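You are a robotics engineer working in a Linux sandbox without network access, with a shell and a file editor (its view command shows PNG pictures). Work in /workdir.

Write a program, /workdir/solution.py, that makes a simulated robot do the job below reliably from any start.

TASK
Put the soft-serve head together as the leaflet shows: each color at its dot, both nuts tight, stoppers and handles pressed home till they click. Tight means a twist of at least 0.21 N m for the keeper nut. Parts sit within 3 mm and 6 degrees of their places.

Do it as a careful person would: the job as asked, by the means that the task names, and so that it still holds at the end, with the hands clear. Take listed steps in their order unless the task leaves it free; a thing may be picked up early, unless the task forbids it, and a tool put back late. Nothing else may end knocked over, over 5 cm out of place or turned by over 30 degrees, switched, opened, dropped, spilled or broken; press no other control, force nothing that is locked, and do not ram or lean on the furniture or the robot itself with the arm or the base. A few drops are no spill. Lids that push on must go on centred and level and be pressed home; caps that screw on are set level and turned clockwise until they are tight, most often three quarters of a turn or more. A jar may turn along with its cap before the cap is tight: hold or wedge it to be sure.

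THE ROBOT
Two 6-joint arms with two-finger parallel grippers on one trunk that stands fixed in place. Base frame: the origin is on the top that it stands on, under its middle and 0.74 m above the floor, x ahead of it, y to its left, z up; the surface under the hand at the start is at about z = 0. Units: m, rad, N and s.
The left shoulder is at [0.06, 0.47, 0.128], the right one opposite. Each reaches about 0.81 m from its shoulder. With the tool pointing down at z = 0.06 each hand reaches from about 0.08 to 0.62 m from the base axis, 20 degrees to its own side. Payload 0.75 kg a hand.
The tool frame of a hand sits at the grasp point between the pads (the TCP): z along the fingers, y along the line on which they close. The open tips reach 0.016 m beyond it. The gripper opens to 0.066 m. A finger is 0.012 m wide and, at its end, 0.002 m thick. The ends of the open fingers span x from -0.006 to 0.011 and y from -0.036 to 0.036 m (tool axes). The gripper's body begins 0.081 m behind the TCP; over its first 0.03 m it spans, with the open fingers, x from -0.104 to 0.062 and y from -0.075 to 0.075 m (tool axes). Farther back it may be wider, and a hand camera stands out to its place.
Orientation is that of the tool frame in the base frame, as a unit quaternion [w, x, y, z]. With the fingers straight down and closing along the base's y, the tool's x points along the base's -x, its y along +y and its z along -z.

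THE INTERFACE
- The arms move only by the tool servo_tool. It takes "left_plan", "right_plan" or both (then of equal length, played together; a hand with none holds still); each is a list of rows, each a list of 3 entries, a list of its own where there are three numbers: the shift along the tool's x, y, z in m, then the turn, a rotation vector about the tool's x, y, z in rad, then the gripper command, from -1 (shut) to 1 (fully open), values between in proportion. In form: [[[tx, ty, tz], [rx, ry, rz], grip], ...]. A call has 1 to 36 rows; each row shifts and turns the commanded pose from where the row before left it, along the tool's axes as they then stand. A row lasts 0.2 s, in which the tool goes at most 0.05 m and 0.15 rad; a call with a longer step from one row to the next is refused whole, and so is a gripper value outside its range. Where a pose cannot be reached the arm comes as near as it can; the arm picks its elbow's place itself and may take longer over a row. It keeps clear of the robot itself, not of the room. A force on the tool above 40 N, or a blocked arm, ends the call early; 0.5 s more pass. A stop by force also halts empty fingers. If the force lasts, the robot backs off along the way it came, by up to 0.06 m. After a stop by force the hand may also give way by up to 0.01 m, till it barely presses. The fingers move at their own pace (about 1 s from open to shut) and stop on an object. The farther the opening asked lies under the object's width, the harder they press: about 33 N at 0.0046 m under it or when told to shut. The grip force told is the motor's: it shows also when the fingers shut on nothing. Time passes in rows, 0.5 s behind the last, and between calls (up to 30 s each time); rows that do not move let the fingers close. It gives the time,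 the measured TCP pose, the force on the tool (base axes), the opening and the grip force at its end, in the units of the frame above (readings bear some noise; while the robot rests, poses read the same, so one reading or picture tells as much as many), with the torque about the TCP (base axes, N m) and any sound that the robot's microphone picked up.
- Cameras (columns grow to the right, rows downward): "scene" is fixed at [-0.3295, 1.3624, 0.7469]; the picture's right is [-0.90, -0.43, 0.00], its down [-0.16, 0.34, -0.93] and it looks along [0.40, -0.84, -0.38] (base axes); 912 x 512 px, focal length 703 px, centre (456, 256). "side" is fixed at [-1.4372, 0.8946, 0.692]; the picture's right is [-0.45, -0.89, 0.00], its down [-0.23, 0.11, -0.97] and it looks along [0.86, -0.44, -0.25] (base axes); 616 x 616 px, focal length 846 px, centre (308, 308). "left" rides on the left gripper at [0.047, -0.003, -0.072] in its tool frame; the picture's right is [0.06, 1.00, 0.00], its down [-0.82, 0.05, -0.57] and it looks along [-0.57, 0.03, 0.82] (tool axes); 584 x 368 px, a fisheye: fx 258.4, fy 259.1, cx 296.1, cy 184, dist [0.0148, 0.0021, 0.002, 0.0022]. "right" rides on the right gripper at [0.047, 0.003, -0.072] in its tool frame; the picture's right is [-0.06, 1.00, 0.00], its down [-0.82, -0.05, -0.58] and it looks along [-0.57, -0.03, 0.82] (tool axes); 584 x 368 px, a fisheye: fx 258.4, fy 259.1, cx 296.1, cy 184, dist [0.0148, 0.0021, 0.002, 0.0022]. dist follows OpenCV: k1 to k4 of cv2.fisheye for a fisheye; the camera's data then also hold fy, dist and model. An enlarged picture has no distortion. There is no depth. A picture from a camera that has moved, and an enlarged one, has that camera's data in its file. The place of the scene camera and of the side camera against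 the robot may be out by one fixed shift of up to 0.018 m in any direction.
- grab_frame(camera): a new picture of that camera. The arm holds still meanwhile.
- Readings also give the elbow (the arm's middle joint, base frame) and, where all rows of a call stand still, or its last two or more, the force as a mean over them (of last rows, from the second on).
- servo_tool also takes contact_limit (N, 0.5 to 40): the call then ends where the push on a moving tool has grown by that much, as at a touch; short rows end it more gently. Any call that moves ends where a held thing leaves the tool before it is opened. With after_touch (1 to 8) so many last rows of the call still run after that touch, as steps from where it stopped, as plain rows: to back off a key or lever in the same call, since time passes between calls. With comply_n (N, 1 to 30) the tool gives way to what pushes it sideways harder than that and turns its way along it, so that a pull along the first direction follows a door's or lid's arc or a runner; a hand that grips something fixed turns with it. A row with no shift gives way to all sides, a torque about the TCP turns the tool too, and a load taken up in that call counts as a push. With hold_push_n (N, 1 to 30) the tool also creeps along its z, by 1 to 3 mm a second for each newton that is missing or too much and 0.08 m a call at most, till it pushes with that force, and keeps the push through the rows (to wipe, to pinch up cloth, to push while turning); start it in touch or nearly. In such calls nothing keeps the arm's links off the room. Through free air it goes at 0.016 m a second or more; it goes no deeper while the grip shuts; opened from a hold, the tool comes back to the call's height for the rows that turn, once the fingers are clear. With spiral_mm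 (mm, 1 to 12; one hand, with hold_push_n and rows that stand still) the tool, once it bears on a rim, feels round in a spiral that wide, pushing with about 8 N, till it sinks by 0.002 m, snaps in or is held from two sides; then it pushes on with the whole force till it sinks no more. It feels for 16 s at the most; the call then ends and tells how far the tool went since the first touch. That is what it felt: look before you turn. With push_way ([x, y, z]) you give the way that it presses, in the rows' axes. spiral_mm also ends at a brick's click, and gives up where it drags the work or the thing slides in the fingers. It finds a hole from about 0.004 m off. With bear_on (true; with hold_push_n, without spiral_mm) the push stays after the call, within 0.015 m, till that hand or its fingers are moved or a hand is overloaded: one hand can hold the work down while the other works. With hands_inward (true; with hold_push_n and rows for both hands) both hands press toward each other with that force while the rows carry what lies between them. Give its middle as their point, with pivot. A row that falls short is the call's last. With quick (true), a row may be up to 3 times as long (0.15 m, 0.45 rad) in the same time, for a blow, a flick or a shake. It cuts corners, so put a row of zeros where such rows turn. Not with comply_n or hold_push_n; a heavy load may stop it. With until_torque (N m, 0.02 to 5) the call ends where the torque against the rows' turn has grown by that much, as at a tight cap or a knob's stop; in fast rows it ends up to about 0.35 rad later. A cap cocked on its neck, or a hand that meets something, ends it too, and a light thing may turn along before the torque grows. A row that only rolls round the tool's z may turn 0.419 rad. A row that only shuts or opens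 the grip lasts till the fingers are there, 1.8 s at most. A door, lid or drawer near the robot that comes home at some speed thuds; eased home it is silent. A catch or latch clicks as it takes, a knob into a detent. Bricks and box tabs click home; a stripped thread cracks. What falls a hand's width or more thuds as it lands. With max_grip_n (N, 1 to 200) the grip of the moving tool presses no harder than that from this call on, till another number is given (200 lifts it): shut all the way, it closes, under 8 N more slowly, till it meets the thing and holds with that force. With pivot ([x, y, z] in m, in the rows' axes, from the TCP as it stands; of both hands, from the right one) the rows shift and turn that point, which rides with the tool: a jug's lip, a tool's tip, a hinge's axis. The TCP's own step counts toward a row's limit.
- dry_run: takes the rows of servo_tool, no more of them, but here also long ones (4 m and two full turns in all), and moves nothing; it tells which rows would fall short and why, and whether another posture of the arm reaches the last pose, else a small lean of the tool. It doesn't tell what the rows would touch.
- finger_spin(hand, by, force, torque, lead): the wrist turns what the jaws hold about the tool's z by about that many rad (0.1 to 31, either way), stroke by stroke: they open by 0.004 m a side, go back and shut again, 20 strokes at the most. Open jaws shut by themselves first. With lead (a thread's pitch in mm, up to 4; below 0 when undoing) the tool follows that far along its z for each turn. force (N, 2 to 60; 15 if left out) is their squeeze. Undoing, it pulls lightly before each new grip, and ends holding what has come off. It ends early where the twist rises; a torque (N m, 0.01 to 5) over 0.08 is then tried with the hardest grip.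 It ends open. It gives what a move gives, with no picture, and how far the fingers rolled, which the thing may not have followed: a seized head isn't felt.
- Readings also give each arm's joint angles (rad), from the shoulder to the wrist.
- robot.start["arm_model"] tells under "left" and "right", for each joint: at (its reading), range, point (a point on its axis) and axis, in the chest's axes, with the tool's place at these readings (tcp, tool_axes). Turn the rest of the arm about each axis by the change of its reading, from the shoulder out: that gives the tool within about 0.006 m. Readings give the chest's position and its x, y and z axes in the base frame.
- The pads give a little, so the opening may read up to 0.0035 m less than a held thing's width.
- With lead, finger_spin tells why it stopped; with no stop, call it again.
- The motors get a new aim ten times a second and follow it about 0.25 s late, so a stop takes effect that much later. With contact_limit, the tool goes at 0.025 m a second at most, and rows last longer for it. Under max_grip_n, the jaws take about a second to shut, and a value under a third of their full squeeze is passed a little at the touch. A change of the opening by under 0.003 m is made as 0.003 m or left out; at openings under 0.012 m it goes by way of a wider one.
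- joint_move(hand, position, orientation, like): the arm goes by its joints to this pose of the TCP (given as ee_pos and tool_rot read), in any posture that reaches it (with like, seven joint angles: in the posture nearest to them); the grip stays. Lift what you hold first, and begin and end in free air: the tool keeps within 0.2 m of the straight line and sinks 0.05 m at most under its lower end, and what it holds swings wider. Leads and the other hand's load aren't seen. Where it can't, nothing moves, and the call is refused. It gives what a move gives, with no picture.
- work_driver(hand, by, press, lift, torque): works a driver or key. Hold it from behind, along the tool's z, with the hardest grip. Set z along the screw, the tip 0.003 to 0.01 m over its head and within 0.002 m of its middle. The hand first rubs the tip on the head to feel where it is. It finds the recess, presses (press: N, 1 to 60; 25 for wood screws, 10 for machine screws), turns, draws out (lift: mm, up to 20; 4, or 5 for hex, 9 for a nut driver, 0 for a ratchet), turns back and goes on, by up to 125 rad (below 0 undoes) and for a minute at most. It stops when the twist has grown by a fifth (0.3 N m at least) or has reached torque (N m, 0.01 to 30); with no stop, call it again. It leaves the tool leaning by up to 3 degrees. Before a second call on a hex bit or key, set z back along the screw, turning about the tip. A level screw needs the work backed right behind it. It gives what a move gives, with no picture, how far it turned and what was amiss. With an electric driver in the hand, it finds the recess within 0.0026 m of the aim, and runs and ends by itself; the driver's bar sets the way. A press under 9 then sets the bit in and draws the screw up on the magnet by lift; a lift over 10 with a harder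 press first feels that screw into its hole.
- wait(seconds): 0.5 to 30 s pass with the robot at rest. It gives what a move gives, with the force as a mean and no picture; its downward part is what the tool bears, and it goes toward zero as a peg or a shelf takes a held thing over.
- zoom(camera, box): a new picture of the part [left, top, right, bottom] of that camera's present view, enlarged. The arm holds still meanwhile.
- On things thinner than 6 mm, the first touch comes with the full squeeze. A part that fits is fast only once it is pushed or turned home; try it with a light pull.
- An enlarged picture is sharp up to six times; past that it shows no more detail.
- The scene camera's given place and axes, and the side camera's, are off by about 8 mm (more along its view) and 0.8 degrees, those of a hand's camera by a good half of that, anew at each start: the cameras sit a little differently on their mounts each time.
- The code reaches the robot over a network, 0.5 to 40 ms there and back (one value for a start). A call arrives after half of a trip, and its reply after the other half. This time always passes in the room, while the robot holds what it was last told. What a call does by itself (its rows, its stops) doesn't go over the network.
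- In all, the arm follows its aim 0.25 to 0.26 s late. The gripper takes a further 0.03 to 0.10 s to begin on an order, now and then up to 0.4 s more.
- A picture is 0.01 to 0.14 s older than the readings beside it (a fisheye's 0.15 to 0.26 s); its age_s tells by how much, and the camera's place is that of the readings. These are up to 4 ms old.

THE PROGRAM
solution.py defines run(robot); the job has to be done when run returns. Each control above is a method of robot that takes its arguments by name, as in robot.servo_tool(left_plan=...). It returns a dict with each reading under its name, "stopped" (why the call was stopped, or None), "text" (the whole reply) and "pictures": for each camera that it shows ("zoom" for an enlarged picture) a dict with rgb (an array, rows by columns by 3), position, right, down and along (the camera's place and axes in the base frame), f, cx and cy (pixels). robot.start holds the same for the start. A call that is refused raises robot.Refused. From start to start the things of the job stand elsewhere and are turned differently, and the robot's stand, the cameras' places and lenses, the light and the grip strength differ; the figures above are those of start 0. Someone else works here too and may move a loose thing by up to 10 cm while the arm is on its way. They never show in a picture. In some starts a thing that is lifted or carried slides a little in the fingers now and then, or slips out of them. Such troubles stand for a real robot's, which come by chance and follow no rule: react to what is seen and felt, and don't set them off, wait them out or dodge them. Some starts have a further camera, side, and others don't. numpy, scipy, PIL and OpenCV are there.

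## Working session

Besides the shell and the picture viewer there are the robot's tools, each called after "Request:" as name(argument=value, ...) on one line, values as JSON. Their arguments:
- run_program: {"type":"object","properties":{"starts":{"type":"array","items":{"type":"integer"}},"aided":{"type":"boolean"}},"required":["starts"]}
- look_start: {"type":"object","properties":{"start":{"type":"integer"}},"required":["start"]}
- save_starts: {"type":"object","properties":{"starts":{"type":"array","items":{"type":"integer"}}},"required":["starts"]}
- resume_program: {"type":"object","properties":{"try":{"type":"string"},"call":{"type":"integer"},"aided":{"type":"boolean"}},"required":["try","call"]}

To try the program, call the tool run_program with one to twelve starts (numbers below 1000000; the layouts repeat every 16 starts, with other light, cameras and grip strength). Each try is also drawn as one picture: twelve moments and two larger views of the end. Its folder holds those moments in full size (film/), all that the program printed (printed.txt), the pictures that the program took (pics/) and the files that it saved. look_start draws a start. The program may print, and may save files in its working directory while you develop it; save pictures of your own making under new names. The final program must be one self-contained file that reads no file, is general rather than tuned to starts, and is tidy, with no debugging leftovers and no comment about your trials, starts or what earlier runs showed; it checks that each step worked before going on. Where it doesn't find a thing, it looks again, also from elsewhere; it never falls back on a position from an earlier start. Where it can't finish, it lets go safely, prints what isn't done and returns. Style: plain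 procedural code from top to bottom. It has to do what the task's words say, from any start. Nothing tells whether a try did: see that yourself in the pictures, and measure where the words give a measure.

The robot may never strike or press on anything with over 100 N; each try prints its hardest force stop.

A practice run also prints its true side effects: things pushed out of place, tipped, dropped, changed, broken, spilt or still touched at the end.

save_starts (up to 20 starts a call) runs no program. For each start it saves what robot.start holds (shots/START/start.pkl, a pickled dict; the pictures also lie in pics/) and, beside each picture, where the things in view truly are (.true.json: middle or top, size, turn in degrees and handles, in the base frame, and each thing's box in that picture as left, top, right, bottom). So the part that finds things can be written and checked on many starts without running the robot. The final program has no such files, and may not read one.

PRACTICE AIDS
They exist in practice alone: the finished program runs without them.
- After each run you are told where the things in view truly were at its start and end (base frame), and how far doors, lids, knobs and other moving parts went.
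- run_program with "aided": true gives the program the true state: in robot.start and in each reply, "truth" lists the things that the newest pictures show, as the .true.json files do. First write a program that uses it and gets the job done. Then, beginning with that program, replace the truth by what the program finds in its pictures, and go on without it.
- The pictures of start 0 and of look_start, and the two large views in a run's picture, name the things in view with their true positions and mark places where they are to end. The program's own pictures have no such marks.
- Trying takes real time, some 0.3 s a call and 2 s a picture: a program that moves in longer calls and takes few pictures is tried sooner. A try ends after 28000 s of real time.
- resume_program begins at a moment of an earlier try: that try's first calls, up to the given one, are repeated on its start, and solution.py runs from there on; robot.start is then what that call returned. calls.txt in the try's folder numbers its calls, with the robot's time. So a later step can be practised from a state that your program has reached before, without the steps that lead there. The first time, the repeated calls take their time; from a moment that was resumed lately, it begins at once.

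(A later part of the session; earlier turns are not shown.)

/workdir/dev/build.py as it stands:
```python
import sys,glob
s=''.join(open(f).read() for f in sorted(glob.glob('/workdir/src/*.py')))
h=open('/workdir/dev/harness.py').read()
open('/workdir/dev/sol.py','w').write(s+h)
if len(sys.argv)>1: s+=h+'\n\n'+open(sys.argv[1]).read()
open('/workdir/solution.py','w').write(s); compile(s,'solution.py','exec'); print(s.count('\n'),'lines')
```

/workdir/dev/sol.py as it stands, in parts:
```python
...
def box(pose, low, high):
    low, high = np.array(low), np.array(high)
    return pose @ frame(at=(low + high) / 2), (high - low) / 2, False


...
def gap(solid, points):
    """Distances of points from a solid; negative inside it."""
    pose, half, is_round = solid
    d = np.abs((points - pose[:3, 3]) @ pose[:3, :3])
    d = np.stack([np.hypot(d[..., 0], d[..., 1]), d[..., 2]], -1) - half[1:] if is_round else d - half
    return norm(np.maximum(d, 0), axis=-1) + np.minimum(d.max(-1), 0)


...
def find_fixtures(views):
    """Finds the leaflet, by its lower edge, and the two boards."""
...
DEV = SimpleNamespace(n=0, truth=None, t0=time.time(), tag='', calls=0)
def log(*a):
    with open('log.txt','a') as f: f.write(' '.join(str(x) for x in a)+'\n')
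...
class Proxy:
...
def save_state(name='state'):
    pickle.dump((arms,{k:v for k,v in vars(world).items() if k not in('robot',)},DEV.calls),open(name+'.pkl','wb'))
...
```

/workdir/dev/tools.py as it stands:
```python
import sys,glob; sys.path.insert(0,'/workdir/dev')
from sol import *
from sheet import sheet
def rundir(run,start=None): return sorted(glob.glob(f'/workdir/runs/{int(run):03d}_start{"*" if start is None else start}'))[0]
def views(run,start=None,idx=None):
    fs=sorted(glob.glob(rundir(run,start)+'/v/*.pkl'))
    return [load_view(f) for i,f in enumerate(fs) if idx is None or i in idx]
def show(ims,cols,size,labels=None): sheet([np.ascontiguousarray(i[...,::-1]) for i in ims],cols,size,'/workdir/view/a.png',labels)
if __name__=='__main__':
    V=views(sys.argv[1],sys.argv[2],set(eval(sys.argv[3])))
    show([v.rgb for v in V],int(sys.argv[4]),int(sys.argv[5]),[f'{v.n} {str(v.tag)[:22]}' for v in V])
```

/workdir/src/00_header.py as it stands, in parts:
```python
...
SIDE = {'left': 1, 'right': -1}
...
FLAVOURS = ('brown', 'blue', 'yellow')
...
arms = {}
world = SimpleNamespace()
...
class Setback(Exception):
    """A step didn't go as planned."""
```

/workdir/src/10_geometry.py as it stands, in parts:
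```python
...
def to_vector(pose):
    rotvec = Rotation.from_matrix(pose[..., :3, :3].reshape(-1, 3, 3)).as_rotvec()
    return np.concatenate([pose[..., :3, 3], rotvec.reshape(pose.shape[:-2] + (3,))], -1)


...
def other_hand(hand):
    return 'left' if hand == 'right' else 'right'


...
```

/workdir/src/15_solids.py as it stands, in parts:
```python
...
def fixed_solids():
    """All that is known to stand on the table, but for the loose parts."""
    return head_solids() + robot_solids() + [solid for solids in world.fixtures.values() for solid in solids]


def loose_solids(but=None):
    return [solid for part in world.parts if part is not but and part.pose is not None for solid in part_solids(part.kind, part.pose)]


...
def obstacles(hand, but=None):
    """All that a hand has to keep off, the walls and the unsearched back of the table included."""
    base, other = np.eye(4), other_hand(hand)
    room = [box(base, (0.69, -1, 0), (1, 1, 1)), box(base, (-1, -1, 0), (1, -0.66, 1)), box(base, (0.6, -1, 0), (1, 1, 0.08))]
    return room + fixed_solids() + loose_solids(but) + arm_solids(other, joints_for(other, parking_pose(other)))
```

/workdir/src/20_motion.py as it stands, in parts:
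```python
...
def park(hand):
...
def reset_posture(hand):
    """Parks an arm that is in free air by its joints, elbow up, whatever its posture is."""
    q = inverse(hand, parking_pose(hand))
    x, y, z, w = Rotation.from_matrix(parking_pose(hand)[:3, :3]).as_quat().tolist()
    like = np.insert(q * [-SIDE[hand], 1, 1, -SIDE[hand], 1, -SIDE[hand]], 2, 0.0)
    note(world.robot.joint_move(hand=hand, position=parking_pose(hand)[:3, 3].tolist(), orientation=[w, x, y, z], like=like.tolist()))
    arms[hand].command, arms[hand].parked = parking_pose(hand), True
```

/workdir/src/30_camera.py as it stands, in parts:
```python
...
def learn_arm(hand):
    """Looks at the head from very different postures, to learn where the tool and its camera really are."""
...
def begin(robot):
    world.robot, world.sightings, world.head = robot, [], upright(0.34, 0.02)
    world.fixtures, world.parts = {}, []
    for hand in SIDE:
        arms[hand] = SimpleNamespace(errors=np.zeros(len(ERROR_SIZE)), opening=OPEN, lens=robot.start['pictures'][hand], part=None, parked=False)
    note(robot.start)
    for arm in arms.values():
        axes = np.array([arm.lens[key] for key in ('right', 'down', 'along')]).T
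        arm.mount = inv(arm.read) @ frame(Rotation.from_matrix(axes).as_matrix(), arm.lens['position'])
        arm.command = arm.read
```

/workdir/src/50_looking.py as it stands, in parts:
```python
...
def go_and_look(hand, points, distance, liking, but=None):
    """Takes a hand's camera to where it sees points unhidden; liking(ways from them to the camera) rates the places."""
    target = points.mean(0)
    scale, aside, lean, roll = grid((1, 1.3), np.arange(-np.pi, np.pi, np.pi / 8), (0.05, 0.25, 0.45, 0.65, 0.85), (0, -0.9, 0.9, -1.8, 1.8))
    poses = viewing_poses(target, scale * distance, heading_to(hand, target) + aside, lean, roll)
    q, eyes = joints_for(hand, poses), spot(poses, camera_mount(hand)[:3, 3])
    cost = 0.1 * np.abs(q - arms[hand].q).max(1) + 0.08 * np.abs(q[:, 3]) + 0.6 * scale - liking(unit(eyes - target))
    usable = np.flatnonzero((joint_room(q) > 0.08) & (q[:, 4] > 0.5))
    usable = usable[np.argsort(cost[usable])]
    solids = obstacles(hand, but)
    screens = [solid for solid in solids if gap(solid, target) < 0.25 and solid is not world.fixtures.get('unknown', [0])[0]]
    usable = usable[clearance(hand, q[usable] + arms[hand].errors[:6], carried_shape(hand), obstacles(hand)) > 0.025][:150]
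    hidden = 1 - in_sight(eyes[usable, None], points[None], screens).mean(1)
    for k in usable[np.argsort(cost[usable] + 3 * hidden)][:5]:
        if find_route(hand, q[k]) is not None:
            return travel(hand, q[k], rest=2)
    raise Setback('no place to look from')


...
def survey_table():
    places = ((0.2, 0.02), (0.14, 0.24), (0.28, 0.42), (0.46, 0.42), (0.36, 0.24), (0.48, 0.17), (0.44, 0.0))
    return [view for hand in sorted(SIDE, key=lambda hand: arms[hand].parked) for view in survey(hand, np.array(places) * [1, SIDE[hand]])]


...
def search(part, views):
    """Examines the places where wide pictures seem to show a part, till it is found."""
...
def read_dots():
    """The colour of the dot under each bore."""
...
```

View /workdir/start0/pics/000_scene.png

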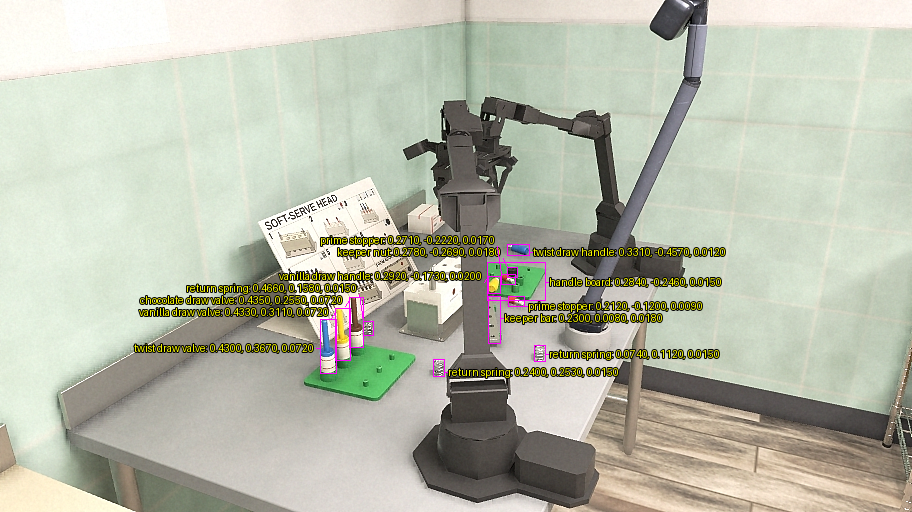

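```bash
cd /workdir; python3 - <<'E'
import re
p='src/30_camera.py'; s=open(p).read()
s=s.replace("world.fixtures, world.parts = {}, []","world.fixtures, world.parts, world.empty = {}, [], []")
s=s.replace("part=None, parked=False)","part=None, held=None, parked=False)")
open(p,'w').write(s)
E
cat > src/80_start.py <<'E'


# ---------------------------------------------------------------- getting ready

def list_parts():
    """The parts, in the order in which they are easiest to find."""
    kinds = (('bar', ['metal']), ('valve', FLAVOURS), ('handle', FLAVOURS), ('stopper', ['red'] * 2), ('nut', ['black'] * 2), ('spring', ['coil'] * 3))
    return [SimpleNamespace(kind=kind, colour=colour, pose=None, failed=[], views=[], home=False) for kind, colours in kinds for colour in colours]


def get_ready():
    """Calibrates both arms on the head, and finds everything on the table."""
    for hand in sorted(SIDE, key=lambda hand: -SIDE[hand] * arms[hand].read[1, 3]):
        reset_posture(hand)
    world.fixtures['unknown'] = [box(np.eye(4), (0.0, -0.38, 0), (0.7, 0.38, 0.15)), box(np.eye(4), (0.22, -0.7, 0), (0.7, 0.7, 0.15)),
                                 box(np.eye(4), (0.56, -0.3, 0), (0.7, 0.3, 0.27))]
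    for hand in SIDE:
        if not arms[other_hand(hand)].parked:
            park(other_hand(hand))
        if not learn_arm(hand):
            raise Setback('the head cannot be seen')
    views = survey_table()
    find_fixtures(views)
    log('fixtures', [(round(float(sc), 2), to_vector(p)[[0, 1, 5]].round(3).tolist()) for sc, p in world.dbg])
    world.parts = list_parts()
    for part in world.parts:
        search(part, views)
        if part.kind == 'valve' and all(p.pose is not None for p in world.parts if p.kind == 'valve'):
            del world.fixtures['unknown']
    world.dots = read_dots()
E
python3 - <<'E'
p='/workdir/src/50_looking.py'; s=open(p).read()
s=s.replace("screens = [solid for solid in solids if gap(solid, target) < 0.25 and solid is not world.fixtures.get('unknown', [0])[0]]",
"screens = [solid for solid in solids if gap(solid, target) < 0.25 and not any(solid is guess for guess in world.fixtures.get('unknown', []))]")
open(p,'w').write(s)
E
cat > exp/find.py <<'E'
def run(robot):
    begin(Proxy(robot))
    try:
        get_ready()
        log('dots',world.dots)
        for h in SIDE:
            if not arms[h].parked: park(h)
    except Exception:
        log(traceback.format_exc()); print('EXC')
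    save_state()
    print([(p.kind,p.colour) for p in world.parts if p.pose is None], DEV.calls, DEV.n, world.reply['time_s'], round(time.time()-DEV.t0), round(time.process_time()))
E
python3 dev/build.py exp/find.py
```

```text
1369 lines
```

Request:
run_program(starts=[0,6], aided=true)

```text
start 0: the program ran to its end; ended at 379 s after 199 calls; force stops 0; side effects: none; picture: runs/010_start0/film.png
truly, at the start (base frame, m): chocolate draw valve middle [0.435, 0.255, 0.072], turned -87.0 degrees; return spring middle [0.074, 0.112, 0.015], turned 5.0 degrees; twist draw valve middle [0.43, 0.367, 0.072], turned -87.0 degrees; return spring middle [0.466, 0.158, 0.015], turned -120.0 degrees; vanilla draw valve middle [0.433, 0.311, 0.072], turned -87.0 degrees; return spring middle [0.24, 0.253, 0.015], turned -50.0 degrees; keeper bar middle [0.23, 0.008, 0.018], turned -63.0 degrees; chocolate draw handle middle [0.447, -0.299, 0.012], turned -32.0 degrees; twist draw handle middle [0.331, -0.457, 0.012], turned -95.0 degrees; vanilla draw handle middle [0.292, -0.173, 0.02], turned 0.0 degrees; prime stopper middle [0.212, -0.12, 0.009], turned -102.0 degrees; keeper nut middle [0.278, -0.269, 0.018], turned 151.0 degrees; prime stopper middle [0.271, -0.222, 0.017], turned 59.0 degrees; keeper nut middle [0.413, -0.392, 0.01], turned 25.0 degrees; bar rest middle [0.23, 0.008, 0.007], turned -63.0 degrees; handle board middle [0.284, -0.246, 0.015], turned -84.0 degrees
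truly, at the end (base frame, m): chocolate draw valve middle [0.435, 0.255, 0.072], turned -87.0 degrees; return spring middle [0.074, 0.112, 0.015], turned 5.0 degrees; twist draw valve middle [0.43, 0.367, 0.072], turned -87.0 degrees; return spring middle [0.466, 0.158, 0.015], turned -120.0 degrees; vanilla draw valve middle [0.433, 0.311, 0.072], turned -87.0 degrees; return spring middle [0.24, 0.253, 0.015], turned -50.0 degrees; keeper bar middle [0.23, 0.008, 0.018], turned -63.0 degrees; chocolate draw handle middle [0.447, -0.299, 0.012], turned -32.0 degrees; twist draw handle middle [0.331, -0.457, 0.012], turned -95.0 degrees; vanilla draw handle middle [0.292, -0.173, 0.02], turned 0.0 degrees; prime stopper middle [0.212, -0.12, 0.009], turned -102.0 degrees; keeper nut middle [0.278, -0.269, 0.018], turned 151.0 degrees; prime stopper middle [0.271, -0.222, 0.017], turned 59.0 degrees; keeper nut middle [0.413, -0.392, 0.01], turned 25.0 degrees; valve board middle [0.391, 0.309, 0.014], turned -87.0 degrees; handle board middle [0.284, -0.246, 0.015], turned -84.0 degrees
[('valve', 'brown'), ('valve', 'blue'), ('valve', 'yellow'), ('stopper', 'red')] 108 91 379.2 348 63

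start 6: the program ran to its end; ended at 436 s after 220 calls; force stops 0; side effects: none; picture: runs/010_start6/film.png
truly, at the start (base frame, m): chocolate draw valve middle [0.353, 0.301, 0.072], turned -90.0 degrees; return spring middle [0.405, 0.203, 0.015], turned 152.0 degrees; twist draw valve middle [0.352, 0.413, 0.072], turned -90.0 degrees; return spring middle [0.247, 0.244, 0.011], turned -175.0 degrees; vanilla draw valve middle [0.352, 0.357, 0.072], turned -90.0 degrees; return spring middle [0.234, -0.029, 0.017], turned -83.0 degrees; keeper bar middle [0.145, -0.005, 0.018], turned -118.0 degrees; chocolate draw handle middle [0.363, -0.185, 0.042], turned -90.0 degrees; twist draw handle middle [0.362, -0.245, 0.042], turned -90.0 degrees; vanilla draw handle middle [0.363, -0.125, 0.042], turned -90.0 degrees; prime stopper middle [0.184, -0.22, 0.009], turned 155.0 degrees; keeper nut middle [0.053, -0.171, 0.01], turned -100.0 degrees; prime stopper middle [0.119, -0.178, 0.009], turned 148.0 degrees; keeper nut middle [0.407, -0.355, 0.01], turned 158.0 degrees; bar rest middle [0.145, -0.005, 0.007], turned -118.0 degrees; handle board middle [0.321, -0.185, 0.015], turned -90.0 degrees
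truly, at the end (base frame, m): chocolate draw valve middle [0.353, 0.301, 0.072], turned -90.0 degrees; return spring middle [0.405, 0.203, 0.015], turned 152.0 degrees; twist draw valve middle [0.352, 0.413, 0.072], turned -90.0 degrees; return spring middle [0.247, 0.244, 0.011], turned -175.0 degrees; vanilla draw valve middle [0.352, 0.357, 0.072], turned -90.0 degrees; return spring middle [0.234, -0.029, 0.017], turned -83.0 degrees; keeper bar middle [0.145, -0.005, 0.018], turned -118.0 degrees; chocolate draw handle middle [0.363, -0.185, 0.042], turned -90.0 degrees; twist draw handle middle [0.362, -0.245, 0.042], turned -90.0 degrees; vanilla draw handle middle [0.363, -0.125, 0.042], turned -90.0 degrees; prime stopper middle [0.184, -0.22, 0.009], turned 155.0 degrees; keeper nut middle [0.053, -0.171, 0.01], turned -100.0 degrees; prime stopper middle [0.119, -0.178, 0.009], turned 148.0 degrees; keeper nut middle [0.407, -0.355, 0.01], turned 158.0 degrees; valve board middle [0.31, 0.357, 0.014], turned -90.0 degrees
[('valve', 'brown'), ('valve', 'blue'), ('valve', 'yellow'), ('handle', 'brown')] 123 97 435.6 402 70
```

```bash
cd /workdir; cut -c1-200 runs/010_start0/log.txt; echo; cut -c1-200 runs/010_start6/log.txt
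```

```text
fixtures [(0.33, [0.518, 0.04, -0.065]), (0.8, [0.394, 0.308, 0.055]), (0.78, [0.29, -0.248, 0.115])]
candidates bar [np.float32(0.65904075), np.float32(0.27841213)]
examine bar metal 0.86 [ 0.2338  0.0071  0.0138  0.0075 -0.0333  0.4635] False
candidates valve [0.82, 0.57, 0.47, 0.46, 0.44, 0.42]
examine valve brown 0.49 [0.4386 0.2537 0.0095 0.     0.     0.    ] False
examine valve brown 0.11 [0.2536 0.6765 0.0131 0.     0.     0.    ] False
examine valve brown 0.19 [ 0.5033 -0.2485  0.0046  1.6341  0.7335 -1.802 ] False
examine valve brown 0.11 [0.3889 0.6821 0.004  0.     0.     0.    ] False
examine valve brown 0.20 [ 0.4988 -0.2452  0.0037  1.6517  0.6557 -1.8505] False
examine valve brown 0.09 [0.5068 0.6646 0.0211 0.     0.     0.    ] False
candidates valve [0.82, 0.47, 0.46, 0.1, 0.09, 0.09]
examine valve blue 0.50 [0.4331 0.366  0.009  0.     0.     0.    ] False
examine valve blue 0.18 [ 0.2648 -0.424  -0.0226  0.1817  1.0829 -0.4491] False
examine valve blue 0.20 [ 0.4065 -0.4818  0.0201 -2.2162  0.4842  1.7317] False
examine valve blue 0.43 [0.4323 0.3666 0.0089 0.     0.     0.    ] False
examine valve blue 0.20 [ 0.4052 -0.4835  0.0217 -2.1964  0.5212  1.7233] False
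examine valve blue 0.13 [ 0.4447  0.3381  0.0336 -1.7347  1.0481  1.3789] False
candidates valve [0.84, 0.45, 0.27, 0.25, 0.12, 0.11]
examine valve yellow 0.49 [0.4354 0.3094 0.0085 0.     0.     0.    ] False
examine valve yellow 0.18 [ 0.3053 -0.0943  0.0007  1.1367  0.8941 -1.531 ] False
examine valve yellow 0.21 [ 0.3045 -0.1041 -0.0108  0.9099  0.6803 -1.6526] False
examine valve yellow 0.12 [ 0.2998 -0.0563  0.025   1.1528  1.0325 -1.3698] False
examine valve yellow 0.20 [ 0.3153 -0.2383 -0.0014 -1.1157  0.8573  1.5002] False
examine valve yellow 0.33 [0.4354 0.3099 0.0078 0.     0.     0.    ] False
candidates handle [0.81, 0.44, 0.37, 0.32, 0.3, 0.21]
examine handle brown 0.71 [ 0.4741 -0.2738  0.0102  1.6836  0.7267 -1.8053] False
candidates handle [0.83, 0.43, 0.33, 0.25, 0.11, 0.06]
examine handle blue 0.70 [ 0.3681 -0.4666  0.0115 -2.0181  0.3024  2.0975] False
candidates handle [0.78, 0.45, 0.25, 0.23, 0.1, 0.06]
examine handle yellow 0.70 [ 0.3026 -0.2056  0.0188 -1.3091  1.0623  1.395 ] False
candidates stopper [0.8, 0.78, 0.5, 0.0, 0.0, 0.0]
examine stopper red 0.59 [ 0.197  -0.1165  0.0079  0.1874  1.5434 -0.1894] False
candidates stopper [0.78, 0.5, 0.0, 0.0, 0.0, 0.0]
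examine stopper red 0.44 [ 0.2582 -0.2123  0.0163  0.4835  1.4881 -0.3598] False
examine stopper red 0.22 [ 0.6365 -0.4763  0.0087  0.8038  1.3521 -0.8793] False
candidates nut [0.69, 0.64, 0.31, 0.27, 0.24, 0.19]
examine nut black 0.86 [ 0.2832 -0.271   0.0073  0.      0.      0.    ] False
candidates nut [0.64, 0.31, 0.27, 0.24, 0.19, 0.19]
examine nut black 0.81 [ 0.4185 -0.3919  0.0021  0.      0.      0.    ] False
candidates spring [0.49, 0.4, 0.37, 0.33, 0.24, 0.22]
examine spring coil 0.35 [ 0.243   0.252  -0.0008 -0.0013  0.0077 -0.6873] False
candidates spring [0.4, 0.37, 0.33, 0.24, 0.22, 0.22]
examine spring coil 0.42 [ 0.4693  0.1579 -0.001   0.0142  0.0085 -2.4874] False
candidates spring [0.37, 0.33, 0.24, 0.22, 0.22, 0.16]
examine spring coil 0.36 [ 0.076   0.1118  0.0001 -0.0001 -0.0089 -0.014 ] False
dots [[1.0, 0.0, 0.0], [0.0, 1.0, 0.0], [0.0, 0.0, 1.0]]
dots ['brown', 'blue', 'yellow']

fixtures [(0.35, [0.462, 0.132, 0.025]), (0.76, [0.31, 0.358, 0.01]), (0.83, [0.322, -0.184, -0.005])]
candidates bar [np.float32(0.7397214), np.float32(0.30681568)]
examine bar metal 0.91 [ 0.1446 -0.0032  0.0131 -0.0025 -0.0078 -0.4823] False
candidates valve [0.83, 0.81, 0.23, 0.14, 0.12, 0.08]
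examine valve brown 0.17 [ 0.3631 -0.1814  0.0062  0.      0.      0.    ] False
examine valve brown 0.48 [0.3503 0.3035 0.0089 0.     0.     0.    ] False
examine valve brown 0.17 [ 0.3625 -0.1828  0.0073  0.      0.      0.    ] False
examine valve brown 0.39 [0.3508 0.3034 0.0082 0.     0.     0.    ] False
examine valve brown 0.11 [ 0.3629 -0.1227  0.0084  0.      0.      0.    ] False
examine valve brown 0.16 [0.3505 0.3584 0.0068 0.     0.     0.    ] False
candidates valve [0.85, 0.83, 0.33, 0.19, 0.07, 0.07]
examine valve blue 0.19 [ 0.3625 -0.2423  0.0066  0.      0.      0.    ] False
examine valve blue 0.50 [0.3497 0.4147 0.0086 0.     0.     0.    ] False
examine valve blue 0.18 [ 0.3628 -0.2432  0.0065  0.      0.      0.    ] False
examine valve blue 0.40 [0.3499 0.415  0.0087 0.     0.     0.    ] False
examine valve blue 0.24 [0.3504 0.416  0.0092 0.     0.     0.    ] False
examine valve blue 0.25 [ 0.3433  0.4108 -0.0027  0.      0.      0.    ] False
candidates valve [0.85, 0.82, 0.27, 0.11, 0.03, 0.02]
examine valve yellow 0.50 [0.3498 0.3593 0.0087 0.     0.     0.    ] False
examine valve yellow 0.19 [ 0.3632 -0.1227  0.0048  0.      0.      0.    ] False
examine valve yellow 0.17 [ 0.3625 -0.1229  0.0066  0.      0.      0.    ] False
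examine valve yellow 0.39 [0.35   0.359  0.0082 0.     0.     0.    ] False
candidates handle [0.44, 0.42, 0.4, 0.27, 0.05, 0.05]
examine handle brown 0.44 [ 0.3625 -0.1814  0.0086  0.      0.      0.    ] False
examine handle brown 0.33 [0.3506 0.3031 0.0099 0.     0.     0.    ] False
examine handle brown 0.51 [ 0.3622 -0.1824  0.0093  0.      0.      0.    ] False
examine handle brown 0.30 [0.3508 0.3041 0.0089 0.     0.     0.    ] False
examine handle brown 0.16 [ 0.3633 -0.1217  0.0073  0.      0.      0.    ] False
examine handle brown 0.03 [ 0.4335  0.3275 -0.002   0.      0.      0.    ] False
candidates handle [0.53, 0.46, 0.45, 0.36, 0.1, 0.09]
examine handle blue 0.75 [ 0.3625 -0.2426  0.0089  0.      0.      0.    ] False
candidates handle [0.48, 0.47, 0.45, 0.26, 0.03, 0.01]
examine handle yellow 0.68 [ 0.3623 -0.1224  0.0091  0.      0.      0.    ] False
candidates stopper [0.83, 0.83, 0.48, 0.24, 0.2, 0.15]
examine stopper red 0.60 [ 0.1019 -0.1664  0.0089  0.4353  1.5065 -0.4445] False
candidates stopper [0.83, 0.48, 0.24, 0.2, 0.15, 0.14]
examine stopper red 0.59 [ 0.167  -0.2101  0.0084  0.3528  1.5178 -0.3461] False
candidates nut [0.62, 0.45, 0.39, 0.35, 0.22, 0.21]
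examine nut black 0.87 [ 0.4072 -0.3517  0.0007  0.0611 -0.0501  2.2382] False
candidates nut [0.45, 0.39, 0.35, 0.22, 0.21, 0.2]
examine nut black 0.28 [ 0.6697 -0.5649  0.0127  0.584   0.7108 -1.7114] False
examine nut black 0.80 [ 0.0499 -0.1714 -0.0001 -0.0265  0.2598  0.9188] False
candidates spring [0.62, 0.41, 0.4, 0.3, 0.26, 0.2]
examine spring coil 0.41 [ 0.2445  0.2604  0.0104  0.2428  2.0195 -2.0235] False
candidates spring [0.41, 0.4, 0.3, 0.26, 0.2, 0.18]
examine spring coil 0.39 [ 0.4045  0.205  -0.0002  0.0106  0.0016  2.7656] False
candidates spring [0.4, 0.3, 0.26, 0.2, 0.18, 0.17]
examine spring coil 0.46 [ 0.2372 -0.0264  0.0035  0.2034 -0.2578 -1.3609] False
dots [[1.0, 0.0, 0.0], [0.0, 1.0, 0.0], [0.0, 0.0, 1.0]]
dots ['brown', 'blue', 'yellow']
```

```bash
cd /workdir; python3 - <<'E'
p='src/50_looking.py'; s=open(p).read()
s=s.replace("""    solids = obstacles(hand, but)
    screens = [solid for solid in solids if gap(solid, target) < 0.25 and not any(solid is guess for guess in world.fixtures.get('unknown', []))]
""","""    screens = [solid for solid in fixed_solids() + loose_solids(but) if gap(solid, target) < 0.25]
""")
open(p,'w').write(s)
p='src/15_solids.py'; s=open(p).read()
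s=s.replace("return room + fixed_solids()","return room + world.unsearched + fixed_solids()")
s=s.replace('"""All that a hand has to keep off, the walls and the unsearched back of the table included."""','"""All that a hand has to keep off, the walls and the room that hasn\'t been searched included."""')
open(p,'w').write(s)
p='src/30_camera.py'; s=open(p).read()
s=s.replace("world.fixtures, world.parts, world.empty = {}, [], []","world.fixtures, world.parts, world.empty, world.unsearched = {}, [], [], []")
open(p,'w').write(s)
p='src/80_start.py'; s=open(p).read()
s=s.replace("world.fixtures['unknown'] = [box(np.eye(4), (0.0, -0.38, 0), (0.7, 0.38, 0.15)), box(np.eye(4), (0.22, -0.7, 0), (0.7, 0.7, 0.15)),\n                                 box","world.unsearched = [box(np.eye(4), (0.0, -0.38, 0), (0.7, 0.38, 0.15)), box(np.eye(4), (0.22, -0.7, 0), (0.7, 0.7, 0.15)),\n                        box")
s=s.replace("""        if part.kind == 'valve' and all(p.pose is not None for p in world.parts if p.kind == 'valve'):
            del world.fixtures['unknown']
""","""    world.unsearched = []
""")
open(p,'w').write(s)
E
python3 dev/build.py exp/find.py; python3 dev/tools.py 10 0 "range(16,40)" 6 300
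```

```text
1367 lines
```

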